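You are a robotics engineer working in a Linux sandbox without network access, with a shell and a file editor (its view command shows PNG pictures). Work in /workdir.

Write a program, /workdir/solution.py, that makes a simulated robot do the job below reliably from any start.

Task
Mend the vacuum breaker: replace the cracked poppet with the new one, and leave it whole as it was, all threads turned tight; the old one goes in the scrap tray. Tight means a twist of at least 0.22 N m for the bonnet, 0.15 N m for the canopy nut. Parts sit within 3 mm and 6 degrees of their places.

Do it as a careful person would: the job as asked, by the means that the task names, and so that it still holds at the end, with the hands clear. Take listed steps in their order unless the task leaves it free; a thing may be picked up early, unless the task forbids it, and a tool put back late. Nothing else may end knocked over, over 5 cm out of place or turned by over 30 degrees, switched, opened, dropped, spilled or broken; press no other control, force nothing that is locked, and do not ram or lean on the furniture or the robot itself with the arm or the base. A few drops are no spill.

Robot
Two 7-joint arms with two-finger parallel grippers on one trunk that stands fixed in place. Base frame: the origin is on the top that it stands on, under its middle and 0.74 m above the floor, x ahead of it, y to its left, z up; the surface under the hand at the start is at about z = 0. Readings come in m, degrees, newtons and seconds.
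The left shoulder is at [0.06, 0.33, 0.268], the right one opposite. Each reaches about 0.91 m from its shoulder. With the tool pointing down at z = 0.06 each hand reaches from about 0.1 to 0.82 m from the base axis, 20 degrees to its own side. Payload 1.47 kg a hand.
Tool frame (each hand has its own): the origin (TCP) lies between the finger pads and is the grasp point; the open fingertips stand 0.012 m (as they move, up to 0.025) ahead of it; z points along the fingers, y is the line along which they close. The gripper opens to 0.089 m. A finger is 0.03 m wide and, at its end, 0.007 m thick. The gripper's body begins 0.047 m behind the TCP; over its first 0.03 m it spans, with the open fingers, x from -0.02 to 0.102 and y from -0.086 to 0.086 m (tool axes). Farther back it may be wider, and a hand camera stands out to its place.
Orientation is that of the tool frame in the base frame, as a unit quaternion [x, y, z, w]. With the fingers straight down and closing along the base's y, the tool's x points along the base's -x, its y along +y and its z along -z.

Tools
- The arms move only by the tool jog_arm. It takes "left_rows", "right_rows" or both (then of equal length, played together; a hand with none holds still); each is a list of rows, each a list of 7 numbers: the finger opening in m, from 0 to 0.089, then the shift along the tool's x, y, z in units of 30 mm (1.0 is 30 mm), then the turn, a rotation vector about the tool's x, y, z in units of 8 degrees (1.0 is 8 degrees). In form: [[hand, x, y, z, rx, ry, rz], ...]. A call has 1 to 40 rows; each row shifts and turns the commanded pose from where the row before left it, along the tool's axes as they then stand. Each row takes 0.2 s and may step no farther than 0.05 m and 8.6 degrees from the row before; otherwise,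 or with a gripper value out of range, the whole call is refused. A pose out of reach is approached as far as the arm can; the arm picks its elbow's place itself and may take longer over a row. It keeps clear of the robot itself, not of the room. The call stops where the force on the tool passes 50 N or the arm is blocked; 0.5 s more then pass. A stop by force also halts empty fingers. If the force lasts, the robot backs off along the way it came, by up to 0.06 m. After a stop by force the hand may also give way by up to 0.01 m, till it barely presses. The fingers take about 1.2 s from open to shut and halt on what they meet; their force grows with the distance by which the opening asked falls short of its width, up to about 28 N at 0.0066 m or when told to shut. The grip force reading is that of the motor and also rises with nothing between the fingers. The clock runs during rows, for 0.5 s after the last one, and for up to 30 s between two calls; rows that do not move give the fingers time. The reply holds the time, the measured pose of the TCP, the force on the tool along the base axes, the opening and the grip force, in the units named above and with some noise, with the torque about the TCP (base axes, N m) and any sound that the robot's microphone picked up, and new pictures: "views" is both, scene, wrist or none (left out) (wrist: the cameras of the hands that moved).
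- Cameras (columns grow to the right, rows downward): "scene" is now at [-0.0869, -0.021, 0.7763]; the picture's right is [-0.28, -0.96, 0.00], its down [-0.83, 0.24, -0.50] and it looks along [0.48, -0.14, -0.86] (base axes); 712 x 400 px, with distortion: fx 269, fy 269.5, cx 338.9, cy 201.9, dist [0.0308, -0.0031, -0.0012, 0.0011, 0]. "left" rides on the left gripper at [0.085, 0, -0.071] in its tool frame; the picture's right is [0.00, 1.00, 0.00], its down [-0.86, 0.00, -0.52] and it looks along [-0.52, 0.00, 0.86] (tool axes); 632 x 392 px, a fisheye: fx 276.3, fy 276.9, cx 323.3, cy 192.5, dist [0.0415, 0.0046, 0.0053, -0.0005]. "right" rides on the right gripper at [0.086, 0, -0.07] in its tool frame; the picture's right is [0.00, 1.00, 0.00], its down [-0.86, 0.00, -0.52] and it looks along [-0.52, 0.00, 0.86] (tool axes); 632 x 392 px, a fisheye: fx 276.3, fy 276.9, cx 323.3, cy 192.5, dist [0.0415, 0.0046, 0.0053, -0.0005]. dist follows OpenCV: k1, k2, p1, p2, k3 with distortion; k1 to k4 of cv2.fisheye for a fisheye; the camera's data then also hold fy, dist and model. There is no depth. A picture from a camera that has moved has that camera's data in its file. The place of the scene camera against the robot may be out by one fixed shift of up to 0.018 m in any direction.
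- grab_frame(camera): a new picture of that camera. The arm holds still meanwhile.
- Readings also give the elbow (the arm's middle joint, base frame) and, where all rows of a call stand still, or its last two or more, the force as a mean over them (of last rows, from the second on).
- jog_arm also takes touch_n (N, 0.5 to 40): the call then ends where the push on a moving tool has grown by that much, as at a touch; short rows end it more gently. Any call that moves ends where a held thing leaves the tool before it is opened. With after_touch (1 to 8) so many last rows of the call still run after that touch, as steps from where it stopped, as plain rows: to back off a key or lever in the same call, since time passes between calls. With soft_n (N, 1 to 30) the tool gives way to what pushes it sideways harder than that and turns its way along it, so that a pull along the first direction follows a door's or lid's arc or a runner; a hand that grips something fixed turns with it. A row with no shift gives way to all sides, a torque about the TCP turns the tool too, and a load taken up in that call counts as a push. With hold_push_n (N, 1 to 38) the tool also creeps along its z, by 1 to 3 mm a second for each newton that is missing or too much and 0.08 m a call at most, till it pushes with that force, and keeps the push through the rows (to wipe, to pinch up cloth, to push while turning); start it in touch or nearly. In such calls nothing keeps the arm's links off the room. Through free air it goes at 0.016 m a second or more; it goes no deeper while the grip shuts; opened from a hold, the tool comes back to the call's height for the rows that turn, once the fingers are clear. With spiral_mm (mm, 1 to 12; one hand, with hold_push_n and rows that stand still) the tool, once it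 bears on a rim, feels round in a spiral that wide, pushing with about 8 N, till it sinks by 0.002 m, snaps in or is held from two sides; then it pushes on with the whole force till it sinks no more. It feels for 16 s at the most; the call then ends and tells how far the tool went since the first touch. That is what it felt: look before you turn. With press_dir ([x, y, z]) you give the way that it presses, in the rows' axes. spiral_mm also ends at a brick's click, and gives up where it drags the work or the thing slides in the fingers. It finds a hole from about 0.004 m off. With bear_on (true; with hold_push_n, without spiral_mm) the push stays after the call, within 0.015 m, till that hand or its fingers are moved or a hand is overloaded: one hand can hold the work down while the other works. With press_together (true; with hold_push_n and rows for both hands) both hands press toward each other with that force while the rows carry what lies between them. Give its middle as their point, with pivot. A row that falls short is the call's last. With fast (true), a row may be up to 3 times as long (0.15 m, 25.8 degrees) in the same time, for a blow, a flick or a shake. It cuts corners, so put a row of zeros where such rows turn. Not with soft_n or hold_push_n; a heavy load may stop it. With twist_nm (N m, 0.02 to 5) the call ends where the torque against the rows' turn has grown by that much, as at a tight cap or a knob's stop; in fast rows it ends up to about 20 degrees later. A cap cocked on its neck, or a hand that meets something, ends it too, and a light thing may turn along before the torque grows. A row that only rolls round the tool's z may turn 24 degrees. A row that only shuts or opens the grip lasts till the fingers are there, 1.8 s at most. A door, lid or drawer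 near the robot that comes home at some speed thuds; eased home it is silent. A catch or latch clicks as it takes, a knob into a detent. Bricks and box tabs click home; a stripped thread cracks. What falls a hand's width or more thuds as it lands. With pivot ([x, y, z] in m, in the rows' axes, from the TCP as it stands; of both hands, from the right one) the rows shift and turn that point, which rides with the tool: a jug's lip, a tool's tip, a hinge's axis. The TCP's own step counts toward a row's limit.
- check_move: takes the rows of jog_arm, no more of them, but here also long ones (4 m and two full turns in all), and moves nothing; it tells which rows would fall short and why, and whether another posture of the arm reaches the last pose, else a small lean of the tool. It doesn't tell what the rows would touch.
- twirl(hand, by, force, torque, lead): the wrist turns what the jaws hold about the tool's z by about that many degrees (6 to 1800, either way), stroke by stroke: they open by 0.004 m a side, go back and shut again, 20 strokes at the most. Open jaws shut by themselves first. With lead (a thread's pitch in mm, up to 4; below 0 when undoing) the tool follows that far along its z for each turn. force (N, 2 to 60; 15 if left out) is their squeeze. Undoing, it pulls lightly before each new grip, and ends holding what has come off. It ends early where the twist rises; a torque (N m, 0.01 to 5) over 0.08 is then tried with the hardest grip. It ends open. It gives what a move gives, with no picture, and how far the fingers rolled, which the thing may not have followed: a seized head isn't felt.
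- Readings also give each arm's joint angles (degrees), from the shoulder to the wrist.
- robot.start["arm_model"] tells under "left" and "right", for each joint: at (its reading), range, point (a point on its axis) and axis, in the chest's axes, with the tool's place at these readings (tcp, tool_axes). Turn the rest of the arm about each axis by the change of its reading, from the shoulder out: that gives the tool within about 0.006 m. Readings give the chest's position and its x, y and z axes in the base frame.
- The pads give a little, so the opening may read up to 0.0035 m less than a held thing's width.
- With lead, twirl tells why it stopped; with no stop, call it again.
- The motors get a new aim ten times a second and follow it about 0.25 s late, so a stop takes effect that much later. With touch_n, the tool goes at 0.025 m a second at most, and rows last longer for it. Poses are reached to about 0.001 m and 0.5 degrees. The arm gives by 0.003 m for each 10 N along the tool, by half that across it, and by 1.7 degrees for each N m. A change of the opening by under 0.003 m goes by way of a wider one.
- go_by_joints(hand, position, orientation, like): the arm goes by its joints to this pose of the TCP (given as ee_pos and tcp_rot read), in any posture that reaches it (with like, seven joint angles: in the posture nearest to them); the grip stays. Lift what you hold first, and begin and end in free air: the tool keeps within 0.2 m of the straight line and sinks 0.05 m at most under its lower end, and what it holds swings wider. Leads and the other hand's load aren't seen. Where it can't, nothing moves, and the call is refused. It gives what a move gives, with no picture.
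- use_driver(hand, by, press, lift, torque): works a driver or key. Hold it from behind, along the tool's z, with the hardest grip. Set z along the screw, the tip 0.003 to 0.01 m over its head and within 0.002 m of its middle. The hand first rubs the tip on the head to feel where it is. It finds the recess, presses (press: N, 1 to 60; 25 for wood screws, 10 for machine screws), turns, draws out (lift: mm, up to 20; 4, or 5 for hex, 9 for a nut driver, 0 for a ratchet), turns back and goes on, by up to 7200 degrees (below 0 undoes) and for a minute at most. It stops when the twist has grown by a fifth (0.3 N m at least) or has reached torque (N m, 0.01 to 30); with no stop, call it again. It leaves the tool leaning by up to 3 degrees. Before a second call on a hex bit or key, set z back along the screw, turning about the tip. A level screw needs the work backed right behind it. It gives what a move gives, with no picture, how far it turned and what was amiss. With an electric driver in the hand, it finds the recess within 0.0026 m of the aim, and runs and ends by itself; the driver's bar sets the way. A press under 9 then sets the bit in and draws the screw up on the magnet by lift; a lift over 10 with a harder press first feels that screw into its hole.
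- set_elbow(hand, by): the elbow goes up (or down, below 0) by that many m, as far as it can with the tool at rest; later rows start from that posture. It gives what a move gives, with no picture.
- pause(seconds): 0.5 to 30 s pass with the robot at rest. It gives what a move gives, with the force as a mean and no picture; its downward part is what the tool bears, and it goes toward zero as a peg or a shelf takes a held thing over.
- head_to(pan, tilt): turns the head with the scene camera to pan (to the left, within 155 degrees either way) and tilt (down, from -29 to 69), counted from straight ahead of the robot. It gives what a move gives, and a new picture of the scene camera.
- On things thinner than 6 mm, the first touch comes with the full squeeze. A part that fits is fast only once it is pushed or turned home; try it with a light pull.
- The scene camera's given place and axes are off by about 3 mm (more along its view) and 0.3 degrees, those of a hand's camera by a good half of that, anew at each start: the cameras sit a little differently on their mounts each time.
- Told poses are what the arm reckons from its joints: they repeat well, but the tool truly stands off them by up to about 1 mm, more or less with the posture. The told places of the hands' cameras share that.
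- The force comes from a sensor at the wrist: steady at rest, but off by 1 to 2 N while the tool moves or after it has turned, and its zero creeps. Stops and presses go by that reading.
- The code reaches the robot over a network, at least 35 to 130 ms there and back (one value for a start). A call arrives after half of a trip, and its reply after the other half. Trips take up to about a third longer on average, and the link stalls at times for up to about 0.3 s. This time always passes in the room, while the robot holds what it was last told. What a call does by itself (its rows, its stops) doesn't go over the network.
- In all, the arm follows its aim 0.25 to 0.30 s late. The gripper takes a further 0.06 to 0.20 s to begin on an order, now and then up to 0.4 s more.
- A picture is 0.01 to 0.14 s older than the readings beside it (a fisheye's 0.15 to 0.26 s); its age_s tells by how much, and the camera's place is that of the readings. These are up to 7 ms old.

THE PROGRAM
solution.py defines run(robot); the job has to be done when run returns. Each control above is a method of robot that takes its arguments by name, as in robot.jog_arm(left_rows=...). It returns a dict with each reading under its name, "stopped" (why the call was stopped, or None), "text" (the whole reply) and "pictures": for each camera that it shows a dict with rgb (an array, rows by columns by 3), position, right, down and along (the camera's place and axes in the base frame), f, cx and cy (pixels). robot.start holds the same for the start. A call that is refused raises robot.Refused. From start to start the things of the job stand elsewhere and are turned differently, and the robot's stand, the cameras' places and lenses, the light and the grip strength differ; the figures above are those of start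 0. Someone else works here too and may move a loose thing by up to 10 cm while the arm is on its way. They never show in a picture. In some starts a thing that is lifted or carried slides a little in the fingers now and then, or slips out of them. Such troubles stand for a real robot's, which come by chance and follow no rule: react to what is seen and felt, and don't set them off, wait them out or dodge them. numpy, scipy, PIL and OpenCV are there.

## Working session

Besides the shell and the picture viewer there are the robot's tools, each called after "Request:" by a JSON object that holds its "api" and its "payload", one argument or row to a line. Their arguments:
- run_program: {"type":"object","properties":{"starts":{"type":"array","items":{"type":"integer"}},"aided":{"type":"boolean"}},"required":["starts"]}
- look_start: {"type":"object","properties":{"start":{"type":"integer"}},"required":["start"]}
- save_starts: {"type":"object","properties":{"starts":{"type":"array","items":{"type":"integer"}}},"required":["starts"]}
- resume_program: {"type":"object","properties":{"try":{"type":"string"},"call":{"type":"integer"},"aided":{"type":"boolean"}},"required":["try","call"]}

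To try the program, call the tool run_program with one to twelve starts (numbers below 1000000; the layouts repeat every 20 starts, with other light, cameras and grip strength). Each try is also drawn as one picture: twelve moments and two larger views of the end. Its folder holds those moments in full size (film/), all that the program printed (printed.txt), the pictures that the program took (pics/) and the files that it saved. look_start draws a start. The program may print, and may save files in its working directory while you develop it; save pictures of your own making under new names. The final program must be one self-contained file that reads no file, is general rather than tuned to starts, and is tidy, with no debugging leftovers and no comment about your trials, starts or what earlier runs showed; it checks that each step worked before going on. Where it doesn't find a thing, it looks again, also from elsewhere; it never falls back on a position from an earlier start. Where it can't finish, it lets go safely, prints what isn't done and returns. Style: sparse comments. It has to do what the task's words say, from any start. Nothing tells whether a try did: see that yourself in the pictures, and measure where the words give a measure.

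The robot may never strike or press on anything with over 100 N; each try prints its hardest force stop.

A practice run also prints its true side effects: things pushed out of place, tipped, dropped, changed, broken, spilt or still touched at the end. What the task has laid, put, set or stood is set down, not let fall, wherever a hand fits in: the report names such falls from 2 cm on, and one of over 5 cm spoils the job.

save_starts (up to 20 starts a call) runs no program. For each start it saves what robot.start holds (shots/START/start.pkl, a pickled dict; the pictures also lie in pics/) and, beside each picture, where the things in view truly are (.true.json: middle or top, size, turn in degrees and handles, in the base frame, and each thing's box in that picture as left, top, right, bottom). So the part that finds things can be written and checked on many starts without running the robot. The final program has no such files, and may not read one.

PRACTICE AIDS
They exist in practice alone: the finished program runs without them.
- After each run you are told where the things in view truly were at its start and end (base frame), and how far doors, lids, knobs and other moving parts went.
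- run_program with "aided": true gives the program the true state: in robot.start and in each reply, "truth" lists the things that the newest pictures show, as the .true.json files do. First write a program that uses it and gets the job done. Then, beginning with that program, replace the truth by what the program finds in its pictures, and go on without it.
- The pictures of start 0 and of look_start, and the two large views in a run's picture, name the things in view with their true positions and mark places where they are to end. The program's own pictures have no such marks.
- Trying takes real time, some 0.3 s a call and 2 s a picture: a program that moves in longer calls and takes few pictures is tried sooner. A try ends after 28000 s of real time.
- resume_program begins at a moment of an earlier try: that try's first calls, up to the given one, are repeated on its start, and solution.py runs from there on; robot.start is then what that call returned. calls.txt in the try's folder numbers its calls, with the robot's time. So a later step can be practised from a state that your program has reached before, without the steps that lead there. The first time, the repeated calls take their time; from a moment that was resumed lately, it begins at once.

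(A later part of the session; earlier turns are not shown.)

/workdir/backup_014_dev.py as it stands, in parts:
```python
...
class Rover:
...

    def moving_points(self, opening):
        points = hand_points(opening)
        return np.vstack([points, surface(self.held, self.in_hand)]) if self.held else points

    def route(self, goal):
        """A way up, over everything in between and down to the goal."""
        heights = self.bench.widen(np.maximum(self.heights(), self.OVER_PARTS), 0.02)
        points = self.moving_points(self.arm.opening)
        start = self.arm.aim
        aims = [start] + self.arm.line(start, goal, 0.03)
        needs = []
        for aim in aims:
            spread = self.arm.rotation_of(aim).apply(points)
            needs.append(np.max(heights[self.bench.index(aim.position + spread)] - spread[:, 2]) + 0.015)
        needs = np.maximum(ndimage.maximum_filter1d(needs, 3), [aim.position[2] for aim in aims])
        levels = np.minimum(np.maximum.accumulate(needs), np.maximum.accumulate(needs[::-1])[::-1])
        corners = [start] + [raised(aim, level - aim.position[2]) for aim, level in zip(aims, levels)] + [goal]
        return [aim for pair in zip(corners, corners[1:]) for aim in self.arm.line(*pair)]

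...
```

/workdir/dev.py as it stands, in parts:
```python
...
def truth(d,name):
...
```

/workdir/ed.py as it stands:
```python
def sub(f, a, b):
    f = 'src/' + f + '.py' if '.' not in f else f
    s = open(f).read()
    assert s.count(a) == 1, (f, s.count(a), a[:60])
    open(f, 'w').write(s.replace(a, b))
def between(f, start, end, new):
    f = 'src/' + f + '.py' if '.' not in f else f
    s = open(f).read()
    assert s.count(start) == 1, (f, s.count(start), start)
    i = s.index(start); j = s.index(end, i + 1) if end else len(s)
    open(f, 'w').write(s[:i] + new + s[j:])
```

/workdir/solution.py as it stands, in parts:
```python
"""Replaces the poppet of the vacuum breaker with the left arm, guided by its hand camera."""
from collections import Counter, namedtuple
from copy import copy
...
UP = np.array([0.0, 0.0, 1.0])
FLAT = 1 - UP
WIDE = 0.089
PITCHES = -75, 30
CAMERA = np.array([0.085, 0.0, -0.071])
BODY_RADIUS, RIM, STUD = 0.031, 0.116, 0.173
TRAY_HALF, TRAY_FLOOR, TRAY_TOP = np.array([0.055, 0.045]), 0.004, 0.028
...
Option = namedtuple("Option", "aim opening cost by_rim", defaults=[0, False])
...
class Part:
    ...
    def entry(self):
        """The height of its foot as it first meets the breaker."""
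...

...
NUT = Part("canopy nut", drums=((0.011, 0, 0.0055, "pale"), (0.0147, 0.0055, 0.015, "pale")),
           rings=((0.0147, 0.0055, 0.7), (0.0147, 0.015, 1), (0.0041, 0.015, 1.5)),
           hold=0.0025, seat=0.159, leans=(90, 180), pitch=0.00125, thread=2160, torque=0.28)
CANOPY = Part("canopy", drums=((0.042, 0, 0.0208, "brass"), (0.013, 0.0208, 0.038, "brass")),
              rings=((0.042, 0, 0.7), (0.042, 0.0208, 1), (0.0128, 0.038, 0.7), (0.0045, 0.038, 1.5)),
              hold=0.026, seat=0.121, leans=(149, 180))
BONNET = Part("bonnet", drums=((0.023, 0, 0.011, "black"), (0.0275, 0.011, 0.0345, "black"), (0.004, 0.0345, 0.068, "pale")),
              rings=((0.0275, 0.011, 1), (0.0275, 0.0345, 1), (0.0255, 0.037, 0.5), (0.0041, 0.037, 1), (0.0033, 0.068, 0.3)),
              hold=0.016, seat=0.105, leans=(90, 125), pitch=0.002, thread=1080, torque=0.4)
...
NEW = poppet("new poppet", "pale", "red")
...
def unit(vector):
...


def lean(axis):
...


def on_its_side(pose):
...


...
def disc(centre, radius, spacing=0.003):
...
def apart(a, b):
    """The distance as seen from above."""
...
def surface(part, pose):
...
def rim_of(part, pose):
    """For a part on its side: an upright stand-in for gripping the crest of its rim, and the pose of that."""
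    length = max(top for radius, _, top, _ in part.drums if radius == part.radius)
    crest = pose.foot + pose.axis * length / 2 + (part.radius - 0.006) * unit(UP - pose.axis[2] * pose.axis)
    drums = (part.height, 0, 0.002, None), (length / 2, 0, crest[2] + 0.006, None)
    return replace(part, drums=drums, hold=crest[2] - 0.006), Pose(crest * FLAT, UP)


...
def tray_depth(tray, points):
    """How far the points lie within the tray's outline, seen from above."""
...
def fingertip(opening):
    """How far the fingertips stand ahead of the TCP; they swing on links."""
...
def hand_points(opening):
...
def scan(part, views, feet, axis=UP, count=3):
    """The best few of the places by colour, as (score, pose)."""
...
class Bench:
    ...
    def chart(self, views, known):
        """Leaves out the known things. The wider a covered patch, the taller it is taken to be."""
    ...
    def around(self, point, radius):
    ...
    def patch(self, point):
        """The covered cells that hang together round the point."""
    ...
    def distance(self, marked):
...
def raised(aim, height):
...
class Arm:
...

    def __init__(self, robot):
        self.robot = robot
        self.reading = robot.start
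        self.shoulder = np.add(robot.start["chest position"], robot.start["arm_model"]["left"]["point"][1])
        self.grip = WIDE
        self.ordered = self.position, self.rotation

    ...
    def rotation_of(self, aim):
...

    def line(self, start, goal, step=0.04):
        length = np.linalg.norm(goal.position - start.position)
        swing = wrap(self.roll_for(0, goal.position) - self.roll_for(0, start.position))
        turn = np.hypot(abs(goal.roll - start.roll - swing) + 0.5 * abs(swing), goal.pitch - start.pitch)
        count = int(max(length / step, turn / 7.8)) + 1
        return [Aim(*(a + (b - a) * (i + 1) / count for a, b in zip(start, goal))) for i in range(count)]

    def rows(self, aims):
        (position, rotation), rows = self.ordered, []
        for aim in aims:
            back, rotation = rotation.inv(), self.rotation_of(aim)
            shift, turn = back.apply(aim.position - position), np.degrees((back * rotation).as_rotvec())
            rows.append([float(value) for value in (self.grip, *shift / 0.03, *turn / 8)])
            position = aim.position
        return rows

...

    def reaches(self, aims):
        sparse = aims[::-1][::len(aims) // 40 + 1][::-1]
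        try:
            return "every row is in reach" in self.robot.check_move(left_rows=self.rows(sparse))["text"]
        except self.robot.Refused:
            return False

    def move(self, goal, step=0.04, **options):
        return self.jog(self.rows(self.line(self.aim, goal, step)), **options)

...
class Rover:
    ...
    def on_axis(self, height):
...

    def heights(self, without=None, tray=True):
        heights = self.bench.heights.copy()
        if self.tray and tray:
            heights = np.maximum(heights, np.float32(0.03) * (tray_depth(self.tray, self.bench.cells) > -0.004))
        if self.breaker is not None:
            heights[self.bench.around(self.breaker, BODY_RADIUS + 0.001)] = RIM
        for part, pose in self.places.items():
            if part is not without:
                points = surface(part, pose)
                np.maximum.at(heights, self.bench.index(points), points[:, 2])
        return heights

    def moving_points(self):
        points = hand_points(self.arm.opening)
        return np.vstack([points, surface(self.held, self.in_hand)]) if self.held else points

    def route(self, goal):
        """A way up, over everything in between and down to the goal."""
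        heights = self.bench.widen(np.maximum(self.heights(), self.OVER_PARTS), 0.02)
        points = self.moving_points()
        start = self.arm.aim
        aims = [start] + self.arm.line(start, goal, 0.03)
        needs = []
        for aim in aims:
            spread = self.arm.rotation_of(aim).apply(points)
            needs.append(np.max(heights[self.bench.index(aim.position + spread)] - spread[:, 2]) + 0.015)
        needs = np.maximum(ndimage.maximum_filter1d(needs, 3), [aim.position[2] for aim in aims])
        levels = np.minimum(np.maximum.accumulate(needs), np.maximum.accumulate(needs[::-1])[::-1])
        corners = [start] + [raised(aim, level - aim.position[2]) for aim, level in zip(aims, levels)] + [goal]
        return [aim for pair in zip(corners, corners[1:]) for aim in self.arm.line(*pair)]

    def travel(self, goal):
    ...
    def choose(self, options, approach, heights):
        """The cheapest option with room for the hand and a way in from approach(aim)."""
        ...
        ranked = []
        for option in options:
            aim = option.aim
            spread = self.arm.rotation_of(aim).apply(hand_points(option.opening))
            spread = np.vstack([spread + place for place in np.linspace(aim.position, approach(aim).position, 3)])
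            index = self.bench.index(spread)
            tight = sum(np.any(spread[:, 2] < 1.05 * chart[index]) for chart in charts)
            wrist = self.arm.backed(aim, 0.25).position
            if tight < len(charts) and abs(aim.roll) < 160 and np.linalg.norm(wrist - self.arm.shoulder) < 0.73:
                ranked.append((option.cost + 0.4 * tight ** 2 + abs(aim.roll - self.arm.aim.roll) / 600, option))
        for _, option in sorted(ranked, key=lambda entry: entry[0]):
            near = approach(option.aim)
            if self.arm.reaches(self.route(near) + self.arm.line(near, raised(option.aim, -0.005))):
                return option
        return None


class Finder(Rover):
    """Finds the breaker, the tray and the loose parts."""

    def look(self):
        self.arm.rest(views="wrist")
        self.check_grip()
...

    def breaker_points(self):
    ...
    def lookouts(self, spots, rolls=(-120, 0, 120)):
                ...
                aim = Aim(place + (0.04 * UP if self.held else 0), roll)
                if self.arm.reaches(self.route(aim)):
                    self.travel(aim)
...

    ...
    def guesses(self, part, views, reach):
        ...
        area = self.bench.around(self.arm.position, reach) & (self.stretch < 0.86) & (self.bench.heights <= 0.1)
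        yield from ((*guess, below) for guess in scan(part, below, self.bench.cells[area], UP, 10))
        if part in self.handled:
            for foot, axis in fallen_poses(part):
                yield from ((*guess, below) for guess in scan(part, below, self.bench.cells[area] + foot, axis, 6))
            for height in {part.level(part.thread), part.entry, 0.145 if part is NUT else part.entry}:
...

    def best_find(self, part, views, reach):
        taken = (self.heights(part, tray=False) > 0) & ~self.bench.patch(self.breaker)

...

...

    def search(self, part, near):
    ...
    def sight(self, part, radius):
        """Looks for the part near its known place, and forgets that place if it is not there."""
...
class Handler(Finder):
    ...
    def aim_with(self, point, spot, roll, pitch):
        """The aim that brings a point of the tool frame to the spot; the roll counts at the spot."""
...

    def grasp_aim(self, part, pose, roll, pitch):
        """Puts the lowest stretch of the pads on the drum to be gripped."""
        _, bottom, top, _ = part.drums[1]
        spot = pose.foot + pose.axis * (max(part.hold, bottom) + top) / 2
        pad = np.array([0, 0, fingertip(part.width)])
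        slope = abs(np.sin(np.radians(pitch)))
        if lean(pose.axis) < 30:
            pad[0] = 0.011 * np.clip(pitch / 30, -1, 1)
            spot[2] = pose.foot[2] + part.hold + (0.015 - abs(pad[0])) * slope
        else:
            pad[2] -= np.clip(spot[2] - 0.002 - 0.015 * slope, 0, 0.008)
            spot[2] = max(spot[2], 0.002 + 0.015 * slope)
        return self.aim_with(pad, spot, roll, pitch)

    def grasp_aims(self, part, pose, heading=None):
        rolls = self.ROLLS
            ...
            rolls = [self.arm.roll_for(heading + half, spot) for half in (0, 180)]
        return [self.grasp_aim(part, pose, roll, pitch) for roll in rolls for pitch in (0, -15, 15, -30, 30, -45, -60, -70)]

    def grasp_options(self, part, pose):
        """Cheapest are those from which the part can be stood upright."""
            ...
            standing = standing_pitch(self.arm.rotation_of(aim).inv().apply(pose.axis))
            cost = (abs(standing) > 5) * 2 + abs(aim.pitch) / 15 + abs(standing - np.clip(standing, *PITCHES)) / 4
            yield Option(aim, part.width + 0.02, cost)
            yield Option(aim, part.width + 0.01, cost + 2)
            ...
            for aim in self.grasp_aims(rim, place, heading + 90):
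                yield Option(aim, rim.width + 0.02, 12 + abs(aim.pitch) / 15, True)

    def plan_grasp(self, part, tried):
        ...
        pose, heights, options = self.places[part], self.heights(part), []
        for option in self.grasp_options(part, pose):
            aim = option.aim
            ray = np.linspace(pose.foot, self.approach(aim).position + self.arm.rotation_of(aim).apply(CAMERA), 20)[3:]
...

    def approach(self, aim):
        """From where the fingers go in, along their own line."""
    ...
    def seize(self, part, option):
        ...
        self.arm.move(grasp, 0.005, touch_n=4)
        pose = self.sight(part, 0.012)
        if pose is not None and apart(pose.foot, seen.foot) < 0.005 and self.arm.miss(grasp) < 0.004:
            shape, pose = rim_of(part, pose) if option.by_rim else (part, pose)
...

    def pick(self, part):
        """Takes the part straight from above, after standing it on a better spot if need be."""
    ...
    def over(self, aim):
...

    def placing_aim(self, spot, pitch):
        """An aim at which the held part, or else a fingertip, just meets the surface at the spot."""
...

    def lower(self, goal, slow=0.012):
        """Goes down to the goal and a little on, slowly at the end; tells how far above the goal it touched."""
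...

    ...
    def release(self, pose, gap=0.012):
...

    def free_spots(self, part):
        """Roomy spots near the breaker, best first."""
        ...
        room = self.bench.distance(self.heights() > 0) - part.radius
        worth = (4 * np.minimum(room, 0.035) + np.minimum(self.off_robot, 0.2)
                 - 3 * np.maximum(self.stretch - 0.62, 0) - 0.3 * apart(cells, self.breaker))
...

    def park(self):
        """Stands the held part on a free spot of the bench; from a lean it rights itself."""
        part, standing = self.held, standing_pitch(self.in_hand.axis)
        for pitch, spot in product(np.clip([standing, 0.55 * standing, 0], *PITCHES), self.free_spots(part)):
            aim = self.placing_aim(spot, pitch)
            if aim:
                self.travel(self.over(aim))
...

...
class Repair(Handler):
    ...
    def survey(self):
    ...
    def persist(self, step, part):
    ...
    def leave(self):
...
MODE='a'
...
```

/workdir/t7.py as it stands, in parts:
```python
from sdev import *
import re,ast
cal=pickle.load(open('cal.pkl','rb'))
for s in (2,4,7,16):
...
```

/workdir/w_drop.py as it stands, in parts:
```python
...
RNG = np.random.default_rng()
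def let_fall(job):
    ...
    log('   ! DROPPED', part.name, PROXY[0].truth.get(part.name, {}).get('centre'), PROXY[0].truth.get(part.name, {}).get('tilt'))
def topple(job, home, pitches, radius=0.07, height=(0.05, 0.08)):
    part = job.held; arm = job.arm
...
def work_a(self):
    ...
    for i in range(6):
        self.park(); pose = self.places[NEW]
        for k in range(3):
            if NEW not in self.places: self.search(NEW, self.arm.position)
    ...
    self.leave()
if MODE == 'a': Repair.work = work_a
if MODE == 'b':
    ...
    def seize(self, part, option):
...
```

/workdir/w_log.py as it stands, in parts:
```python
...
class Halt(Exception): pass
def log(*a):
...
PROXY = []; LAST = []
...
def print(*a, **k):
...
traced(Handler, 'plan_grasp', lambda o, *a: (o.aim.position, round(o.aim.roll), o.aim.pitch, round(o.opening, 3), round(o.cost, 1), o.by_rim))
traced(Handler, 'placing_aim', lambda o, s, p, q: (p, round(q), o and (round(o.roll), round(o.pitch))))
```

View /workdir/m.png

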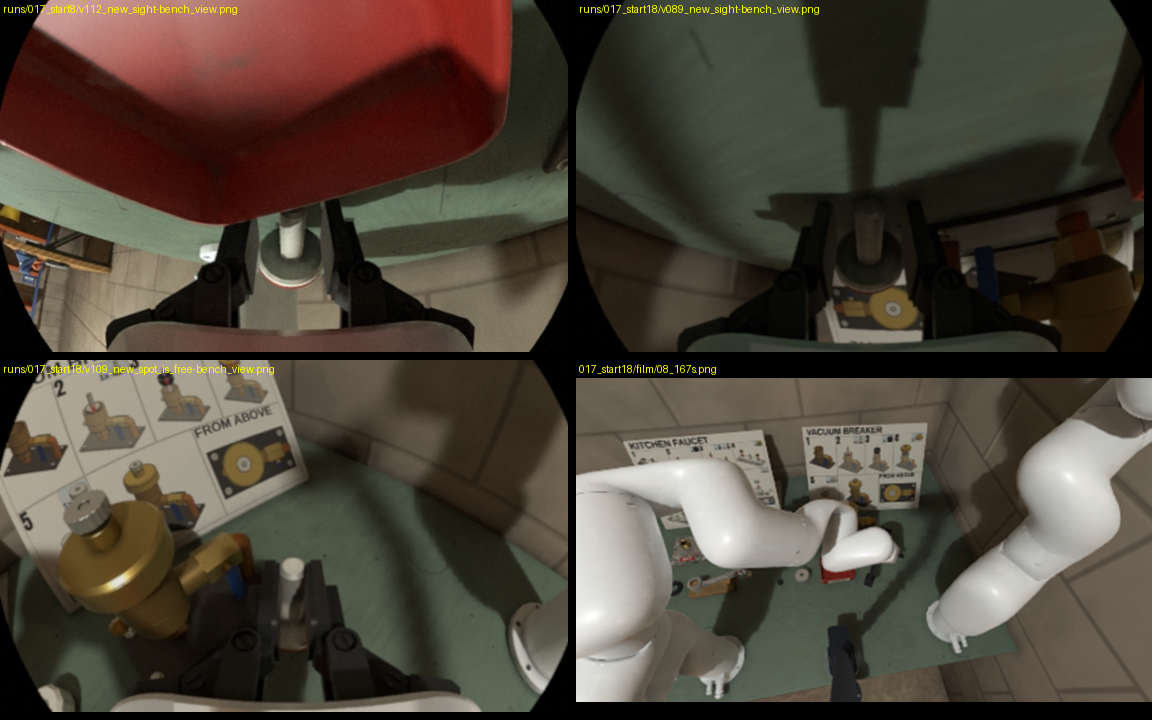

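```bash
cd /workdir && python - <<'EOF'
from ed import *
sub('a_parts', "PITCHES = -75, 30\n", "STEEPEST = 45\n")
sub('a_parts', "from collections import", "import re\nfrom collections import")
between('e_arm', '    def reaches', '    def move', '''    def shortfalls(self, aims):
        """Those of the aims that the arm would not reach on its way along them."""
        sparse = aims[::-1][::len(aims) // 40 + 1][::-1]
        try:
            text = self.robot.check_move(left_rows=self.rows(sparse))["text"]
        except self.robot.Refused:
            return sparse
        if "every row is in reach" in text:
            return []
        listed = re.search(r"short: rows? ([\\d, ]+) \\(", text)
        return [sparse[int(row) - 1] for row in listed[1].split(",")] if listed else sparse

''')
sub('e_arm', '''    def line(self''', '''    def wrist(self, aim):
        """The place of the sixth joint and its bend with the elbow up; no bend means out of reach."""
        along, outward = self.rotation_of(aim).apply(UP), unit((aim.position - self.shoulder) * FLAT)
        place = aim.position - self.HAND * along - self.CRANK * unit(outward - (outward @ along) * along)
        span = np.linalg.norm(place - self.shoulder)
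        if not 0.1 < span < self.UPPER_ARM + self.FOREARM - 0.003:
            return place, 0
        slope = (np.arccos((span ** 2 + self.FOREARM ** 2 - self.UPPER_ARM ** 2) / (2 * span * self.FOREARM))
                 - np.arcsin((place - self.shoulder)[2] / span))
        return place, np.degrees(np.arctan2(-along[2], along @ outward) - slope) - self.KINK

    def line(self''')
sub('e_arm', '''    def __init__(self, robot):''', '''    UPPER_ARM, FOREARM, CRANK, HAND = 0.298, 0.351, 0.076, 0.247
    KINK = 12.7

    def __init__(self, robot):''')
between('f_hand', '    def heights', '        if self.breaker is not None', '''    def heights(self, without=None):
        heights = self.bench.heights.copy()
        if self.tray:
            depth = tray_depth(self.tray, self.bench.cells)
            heights = np.maximum(heights, np.float32(np.select([depth > 0.007, depth > -0.004], [TRAY_FLOOR, TRAY_TOP])))
''')
sub('f_hand', '''    def moving_points(self):
        points = hand_points(self.arm.opening)''', '''    def moving_points(self, opening):
        points = hand_points(opening)''')
sub('f_hand', '''        points = self.moving_points()
        start = self.arm.aim
        aims = [start] + self.arm.line(start, goal, 0.03)
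''', '''        points = self.moving_points(self.arm.opening)
        start = self.arm.aim
        level = [aim._replace(pitch=0.0) for aim in (start, goal) if abs(aim.pitch) > 10]
        aims = [start] + self.arm.chain([start, *level, goal], 0.03)
''')
sub('f_hand', '''        return [aim for pair in zip(corners, corners[1:]) for aim in self.arm.line(*pair)]
''', '''        return self.arm.chain(corners)

    def can_follow(self, aims):
        """Only at the outset may the arm have to dodge the robot's own body."""
        return all(apart(aim.position, self.arm.position) < 0.06 and apart(aim.position, aims[-1].position) > 0.04
                   for aim in self.arm.shortfalls(aims))
''')
sub('f_hand', "        level = [aim._replace", "        plumb = [aim._replace")
sub('f_hand', "[start, *level, goal]", "[start, *plumb, goal]")
sub('e_arm', '''    def rows(self''', '''    def chain(self, corners, step=0.04):
        return [aim for start, goal in zip(corners, corners[1:]) for aim in self.line(start, goal, step)]

    def rows(self''')
between('f_hand', '''            aim = option.aim
            spread''', 'class Finder', '''            aim = option.aim
            wrist, bend = self.arm.wrist(aim)
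            if bend < 18 or abs(aim.roll) > 160:
                continue
            spread = self.arm.rotation_of(aim).apply(self.moving_points(option.opening))
            spread = np.vstack([spread + place for place in np.linspace(aim.position, approach(aim).position, 3)]
                               + [disc(wrist - 0.06 * UP, 0.07, 0.012)])
            index = self.bench.index(spread)
            tight = sum(np.any(spread[:, 2] < 1.05 * chart[index]) for chart in charts)
            if tight < len(charts):
                ranked.append((option.cost + 0.4 * tight ** 2 + abs(aim.roll - self.arm.aim.roll) / 600, option))
        for _, option in sorted(ranked, key=lambda entry: entry[0])[:60]:
            near = approach(option.aim)
            if self.can_follow(self.route(near) + self.arm.line(near, raised(option.aim, -0.005))):
                return option
        return None


''')
sub('f_hand', "if self.arm.reaches(self.route(aim)):", "if self.can_follow(self.route(aim)):")
sub('f_hand', "(self.heights(part, tray=False) > 0) & ~self.bench.patch(self.breaker)", "(self.heights(part) > 0.005) & ~self.bench.patch(self.breaker)")
sub('f_hand', '''        yield from ((*guess, below) for guess in scan(part, below, self.bench.cells[area], UP, 10))
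''', '''        spots = self.bench.cells[area]
        spots[tray_depth(self.tray, spots) > 0, 2] = TRAY_FLOOR
        yield from ((*guess, below) for guess in scan(part, below, spots, UP, 10))
''')
sub('f_hand', "self.bench.cells[area] + foot, axis, 6", "spots + foot, axis, 6")
between('f_hand', '    def grasp_aim(', '    def grasp_aims', '''    def grasp_aim(self, part, pose, roll, pitch):
        """Puts the pads as deep on the gripped drum as their lowest corners allow."""
        _, bottom, top, _ = part.drums[1]
        pad = np.array([0, 0, fingertip(part.width)])
        slope = abs(np.sin(np.radians(pitch)))
        if on_its_side(pose):
            spot = pose.foot + pose.axis * (0.45 * bottom + 0.55 * top)
            pad[2] -= min(spot[2] - surface(part, pose)[:, 2].min() - 0.002 - 0.015 * slope, 0.01)
        else:
            spot = pose.foot + pose.axis * (part.hold if pose.axis[2] > 0 else top - 0.002) + 0.004 * slope * UP
            pad[0] = 0.011 * np.clip(pitch / 30, -1, 1)
        return self.aim_with(pad, spot, roll, pitch)

''')
sub('f_hand', "(0, -15, 15, -30, 30, -45, -60, -70)", "(0, -15, 15, -30, 30, -45)")
sub('f_hand', '''            cost = (abs(standing) > 5) * 2 + abs(aim.pitch) / 15 + abs(standing - np.clip(standing, *PITCHES)) / 4
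''', '''            cost = (np.interp(abs(standing), [4, 5, 78, 95, 105], [0, 2, 2, 5, 10])
                    + np.interp(aim.pitch, [-45, 0, 15, 30], [3, 0, 1, 3]))
''')
sub('f_hand', "12 + abs(aim.pitch) / 15, True", "11 + abs(aim.pitch) / 15, True")
sub('a_parts', "(length / 2, 0, crest[2] + 0.006, None)", "(length / 2 + 0.0015, 0, crest[2] + 0.006, None)")
sub('f_hand', '''        for option in self.grasp_options(part, pose):
''', '''        plate = self.bench.patch(self.breaker) & self.bench.around(pose.foot, 0.05) & (heights < RIM - 0.001)
        if plate[self.bench.index(pose.foot)]:
            heights[plate] = 0
        for option in self.grasp_options(part, pose):
''')
sub('f_hand', '''        pose = self.sight(part, 0.012)
        if pose is not None and apart(pose.foot, seen.foot) < 0.005''', '''        pose = self.places[part] = self.sight(part, 0.012) or seen
        if apart(pose.foot, seen.foot) < 0.005''')
sub('f_hand', '''                self.park()
                self.places.pop(shape)''', '''                self.park(95 if shape is part else 0, 0.07)
                self.places.pop(shape)''')
between('f_hand', '    def placing_aim', '    def lower', '''    def placing_aim(self, spot, pitch, best_roll=0):
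        """An aim at which the held part, or else a fingertip, just meets the surface at the spot."""
        aims = [self.aim_with(self.in_hand.foot, spot, roll, pitch) for roll in self.ROLLS]
        points = aims[0].position + self.arm.rotation_of(aims[0]).apply(self.moving_points(self.held.width))
        rise = spot[2] + 0.001 - points[:, 2].min()
        options = [Option(raised(aim, rise), self.held.width + 0.012, abs(abs(aim.roll) - best_roll) / 150) for aim in aims]
        option = self.choose(options, self.over, self.heights())
        return option and option.aim

''')
sub('f_hand', "def free_spots(self, part):", "def free_spots(self, part, ample):")
sub('f_hand', "np.minimum(room, 0.035)", "np.minimum(room, ample)")
sub('f_hand', "def park(self):", "def park(self, best_roll=0, ample=0.035):")
sub('f_hand', '''        for pitch, spot in product(np.clip([standing, 0.55 * standing, 0], *PITCHES), self.free_spots(part)):
            aim = self.placing_aim(spot, pitch)
''', '''        pitches = dict.fromkeys(np.clip(standing, -limit, limit) for limit in (45, 30, 10))
        for pitch, spot in product(pitches, self.free_spots(part, ample)):
            aim = self.placing_aim(spot, pitch, best_roll)
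''')
sub('a_parts', "STEEPEST = 45\n", "")
sub('w_log.py', "lambda o, s, p, q: (p", "lambda o, s, p, q, r=0: (p")
# harness: topple by a two-stage turn within the wrist limits
between('w_drop.py', 'def topple', "if MODE == 'a'", '''def topple(job, home, radius=0.07, height=(0.065, 0.09)):
    part = job.held; arm = job.arm
    room = job.bench.distance(job.heights() > 0)
    for k in range(2500):
        spot = home + np.append(RNG.uniform(-radius, radius, 2) * (1 + k / 700), RNG.uniform(*height))
        if room[job.bench.index(spot)] < part.radius + 0.004: continue
        aim = job.aim_with(job.in_hand.foot, spot, RNG.uniform(-150, 150), 58)
        if job.choose([Option(aim, 0.05)], job.over, job.heights()): break
    else: raise Halt('no spot')
    job.travel(job.over(aim)); arm.move(aim, 0.02)
    let_fall(job); job.held = None
    arm.move(job.over(aim), 0.02)
def work_a(self):
    self.survey()
    part = PART
    if part is NEW: self.release(self.on_axis(NUT.seat)); self.arm.move(raised(self.arm.aim, 0.04))
    else:
        for p in (NUT, CANOPY, BONNET):
            self.persist(self.remove, p)
            if p is part: break
    home = self.places[part].foot
    def upset(part):
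        for k in range(6):
            if part not in self.places: self.search(part, self.arm.position)
            o = lean(self.places[part].axis) < 5 and self.choose([o for o in self.grasp_options(part, self.places[part]) if o.aim.pitch == -45], self.approach, self.heights(part))
            if not o: self.pick(part); self.park(0, 0.07)
            elif self.seize(part, o): return topple(self, home)
    for i in range(8):
        self.persist(upset, part)
        t = self.arm.reading['time_s']
        try: self.persist(lambda part: self.held and self.park() or self.pick(part), part)
        except Trouble as e: print('FAILED', i, e); break
        log('   ! RECOVERED', i, round(self.arm.reading['time_s'] - t), PROXY[0].truth[part.name]['tilt'])
        try: self.park(0, 0.07)
        except Trouble as e: print(e)
        if self.arm.reading['time_s'] > 750: break
    self.leave()
''')
EOF
(cat src/*.py w_log.py; echo "MODE='a'; PART=NEW"; cat w_drop.py) > solution.py && python -c "import solution"
```

```text
(no output)
```

Request:
{"api": "run_program", "payload": {
  "starts": [0,3,8,18],
  "aided": true
}}

```text
start 0: the program ran to its end; ended at 268 s after 157 calls; force stops 0; side effects: none; picture: runs/018_start0/film.png
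truly, at the start (base frame, m): new poppet middle [0.144, -0.197, 0.029], turned 83.0 degrees; canopy middle [0.42, -0.173, 0.14], turned -90.0 degrees; canopy nut middle [0.42, -0.173, 0.167], turned -90.0 degrees; scrap top [0.307, -0.138, 0.004], turned 58.0 degrees; handle flange middle [0.265, -0.008, 0.019], turned -90.0 degrees; blue cartridge middle [0.345, -0.008, 0.025], turned -90.0 degrees; faucet handle middle [0.425, -0.008, 0.017], turned -90.0 degrees; bonnet nut middle [0.345, 0.067, 0.011], turned -90.0 degrees; scrap tray middle [0.307, -0.138, 0.014], turned 58.0 degrees; seat seal middle [0.265, 0.067, 0.005], turned -90.0 degrees; red button middle [0.425, 0.067, 0.008], turned -90.0 degrees; spout cap middle [0.5, 0.062, 0.01], turned -90.0 degrees; swivel spout middle [0.285, 0.24, 0.053], turned 0.0 degrees
truly, at the end (base frame, m): new poppet middle [0.235, -0.265, 0.029], turned -123.0 degrees; canopy middle [0.42, -0.173, 0.14], turned -90.0 degrees; bonnet middle [0.42, -0.173, 0.139], turned -90.0 degrees; canopy nut middle [0.42, -0.173, 0.167], turned -90.0 degrees; scrap top [0.307, -0.138, 0.004], turned 58.0 degrees; scrap tray middle [0.307, -0.138, 0.014], turned 58.0 degrees; handle flange middle [0.265, -0.008, 0.019], turned -90.0 degrees; blue cartridge middle [0.345, -0.008, 0.025], turned -90.0 degrees; faucet handle middle [0.425, -0.008, 0.017], turned -90.0 degrees; seat seal middle [0.265, 0.067, 0.005], turned -90.0 degrees; bonnet nut middle [0.345, 0.067, 0.011], turned -90.0 degrees; leaflet middle [0.607, -0.33, 0.133], turned -84.0 degrees; red button middle [0.425, 0.067, 0.008], turned -90.0 degrees
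Trying again: the arm fell short.
Trying again: the arm fell short.
Trying again: the arm fell short.
Trying again: the arm fell short.
in travel
    raise Trouble(stopped or "the arm fell short")
<run_path>.Trouble: the arm fell short

start 3: the program ran to its end; ended at 330 s after 189 calls; force stops 0; side effects: none; picture: runs/018_start3/film.png
truly, at the start (base frame, m): new poppet middle [0.203, -0.125, 0.029], turned -178.0 degrees; canopy middle [0.37, -0.073, 0.14], turned -90.0 degrees; bonnet middle [0.37, -0.073, 0.139], turned -90.0 degrees; canopy nut middle [0.37, -0.073, 0.167], turned -90.0 degrees; scrap top [0.255, -0.014, 0.004], turned 70.0 degrees; faucet handle middle [0.375, 0.092, 0.017], turned -90.0 degrees; blue cartridge middle [0.295, 0.092, 0.025], turned -90.0 degrees; red button middle [0.375, 0.167, 0.008], turned -90.0 degrees; spout cap middle [0.45, 0.162, 0.01], turned -90.0 degrees; leaflet middle [0.571, -0.172, 0.133], turned -98.0 degrees; bonnet nut middle [0.295, 0.167, 0.011], turned -90.0 degrees; scrap tray middle [0.255, -0.014, 0.014], turned 70.0 degrees; handle flange middle [0.215, 0.092, 0.019], turned -90.0 degrees; seat seal middle [0.215, 0.167, 0.005], turned -90.0 degrees; swivel spout middle [0.235, 0.34, 0.053], turned 0.0 degrees; leaflet middle [0.591, 0.367, 0.133], turned -90.0 degrees
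truly, at the end (base frame, m): new poppet middle [0.229, -0.17, 0.029], turned 94.0 degrees; canopy middle [0.37, -0.073, 0.14], turned -90.0 degrees; bonnet middle [0.37, -0.073, 0.139], turned -90.0 degrees; canopy nut middle [0.37, -0.073, 0.167], turned -90.0 degrees; scrap top [0.255, -0.014, 0.004], turned 70.0 degrees; scrap tray middle [0.255, -0.014, 0.014], turned 70.0 degrees; handle flange middle [0.215, 0.092, 0.019], turned -90.0 degrees; blue cartridge middle [0.295, 0.092, 0.025], turned -90.0 degrees; faucet handle middle [0.375, 0.092, 0.017], turned -90.0 degrees; seat seal middle [0.215, 0.167, 0.005], turned -90.0 degrees; leaflet middle [0.571, -0.172, 0.133], turned -98.0 degrees; bonnet nut middle [0.295, 0.167, 0.011], turned -90.0 degrees; red button middle [0.375, 0.167, 0.008], turned -90.0 degrees
the new poppet is not in the fingers
Trying again: the arm fell short.
Trying again: the arm fell short.
Trying again: the arm fell short.
Trying again: the arm fell short.
in travel
    raise Trouble(stopped or "the arm fell short")
<run_path>.Trouble: the arm fell short

start 8: the program ran to its end; ended at 163 s after 131 calls; force stops 0; side effects: none; picture: runs/018_start8/film.png
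truly, at the start (base frame, m): new poppet middle [0.17, -0.28, 0.029], turned -40.0 degrees; canopy middle [0.37, -0.173, 0.14], turned -90.0 degrees; canopy nut middle [0.37, -0.173, 0.167], turned -90.0 degrees; scrap top [0.23, -0.123, 0.004], turned -90.0 degrees; blue cartridge middle [0.295, -0.008, 0.025], turned -90.0 degrees; faucet handle middle [0.375, -0.008, 0.017], turned -90.0 degrees; handle flange middle [0.215, -0.008, 0.019], turned -90.0 degrees; bonnet nut middle [0.295, 0.067, 0.011], turned -90.0 degrees; scrap tray middle [0.23, -0.123, 0.014], turned -90.0 degrees; red button middle [0.375, 0.067, 0.008], turned -90.0 degrees; seat seal middle [0.215, 0.067, 0.005], turned -90.0 degrees; spout cap middle [0.45, 0.062, 0.01], turned -90.0 degrees; swivel spout middle [0.235, 0.24, 0.053], turned 0.0 degrees
truly, at the end (base frame, m): new poppet middle [0.235, -0.27, 0.029], turned 26.0 degrees; canopy middle [0.37, -0.173, 0.14], turned -90.0 degrees; bonnet middle [0.37, -0.173, 0.139], turned -90.0 degrees; canopy nut middle [0.37, -0.173, 0.167], turned -90.0 degrees; scrap top [0.23, -0.123, 0.004], turned -90.0 degrees; scrap tray middle [0.23, -0.123, 0.014], turned -90.0 degrees; handle flange middle [0.215, -0.008, 0.019], turned -90.0 degrees; blue cartridge middle [0.295, -0.008, 0.025], turned -90.0 degrees; faucet handle middle [0.375, -0.008, 0.017], turned -90.0 degrees; seat seal middle [0.215, 0.067, 0.005], turned -90.0 degrees; bonnet nut middle [0.295, 0.067, 0.011], turned -90.0 degrees; leaflet middle [0.59, -0.26, 0.133], turned -87.0 degrees; red button middle [0.375, 0.067, 0.008], turned -90.0 degrees; spout cap middle [0.45, 0.062, 0.01], turned -90.0 degrees
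Trying again: the arm fell short.
Trying again: the arm fell short.
Trying again: the arm fell short.
Trying again: the arm fell short.
in travel
    raise Trouble(stopped or "the arm fell short")
<run_path>.Trouble: the arm fell short

start 18: the program ran to its end; ended at 203 s after 101 calls; force stops 0; side effects: none; picture: runs/018_start18/film.png
truly, at the start (base frame, m): new poppet middle [0.418, -0.259, 0.029], turned -91.0 degrees; canopy middle [0.42, -0.073, 0.14], turned -90.0 degrees; bonnet middle [0.42, -0.073, 0.139], turned -90.0 degrees; canopy nut middle [0.42, -0.073, 0.167], turned -90.0 degrees; scrap top [0.28, -0.023, 0.004], turned -90.0 degrees; faucet handle middle [0.425, 0.092, 0.017], turned -90.0 degrees; blue cartridge middle [0.345, 0.092, 0.025], turned -90.0 degrees; handle flange middle [0.265, 0.092, 0.019], turned -90.0 degrees; scrap tray middle [0.28, -0.023, 0.014], turned -90.0 degrees; bonnet nut middle [0.345, 0.167, 0.011], turned -90.0 degrees; red button middle [0.425, 0.167, 0.008], turned -90.0 degrees; spout cap middle [0.5, 0.162, 0.01], turned -90.0 degrees; seat seal middle [0.265, 0.167, 0.005], turned -90.0 degrees; leaflet middle [0.612, -0.176, 0.133], turned -96.0 degrees; swivel spout middle [0.285, 0.34, 0.053], turned 0.0 degrees
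truly, at the end (base frame, m): new poppet middle [0.494, -0.172, 0.015], turned 177.0 degrees; canopy middle [0.42, -0.073, 0.14], turned -90.0 degrees; bonnet middle [0.42, -0.073, 0.139], turned -90.0 degrees; canopy nut middle [0.42, -0.073, 0.167], turned -90.0 degrees; scrap top [0.28, -0.023, 0.004], turned -90.0 degrees; leaflet middle [0.612, -0.176, 0.133], turned -96.0 degrees; scrap tray middle [0.28, -0.023, 0.014], turned -90.0 degrees; faucet handle middle [0.425, 0.092, 0.017], turned -90.0 degrees; blue cartridge middle [0.345, 0.092, 0.025], turned -90.0 degrees; handle flange middle [0.265, 0.092, 0.019], turned -90.0 degrees
Trying again: the hand cannot get at the new poppet.
Trying again: the hand cannot get at the new poppet.
Trying again: the hand cannot get at the new poppet.
Trying again: the hand cannot get at the new poppet.
FAILED 0 the hand cannot get at the new poppet
```

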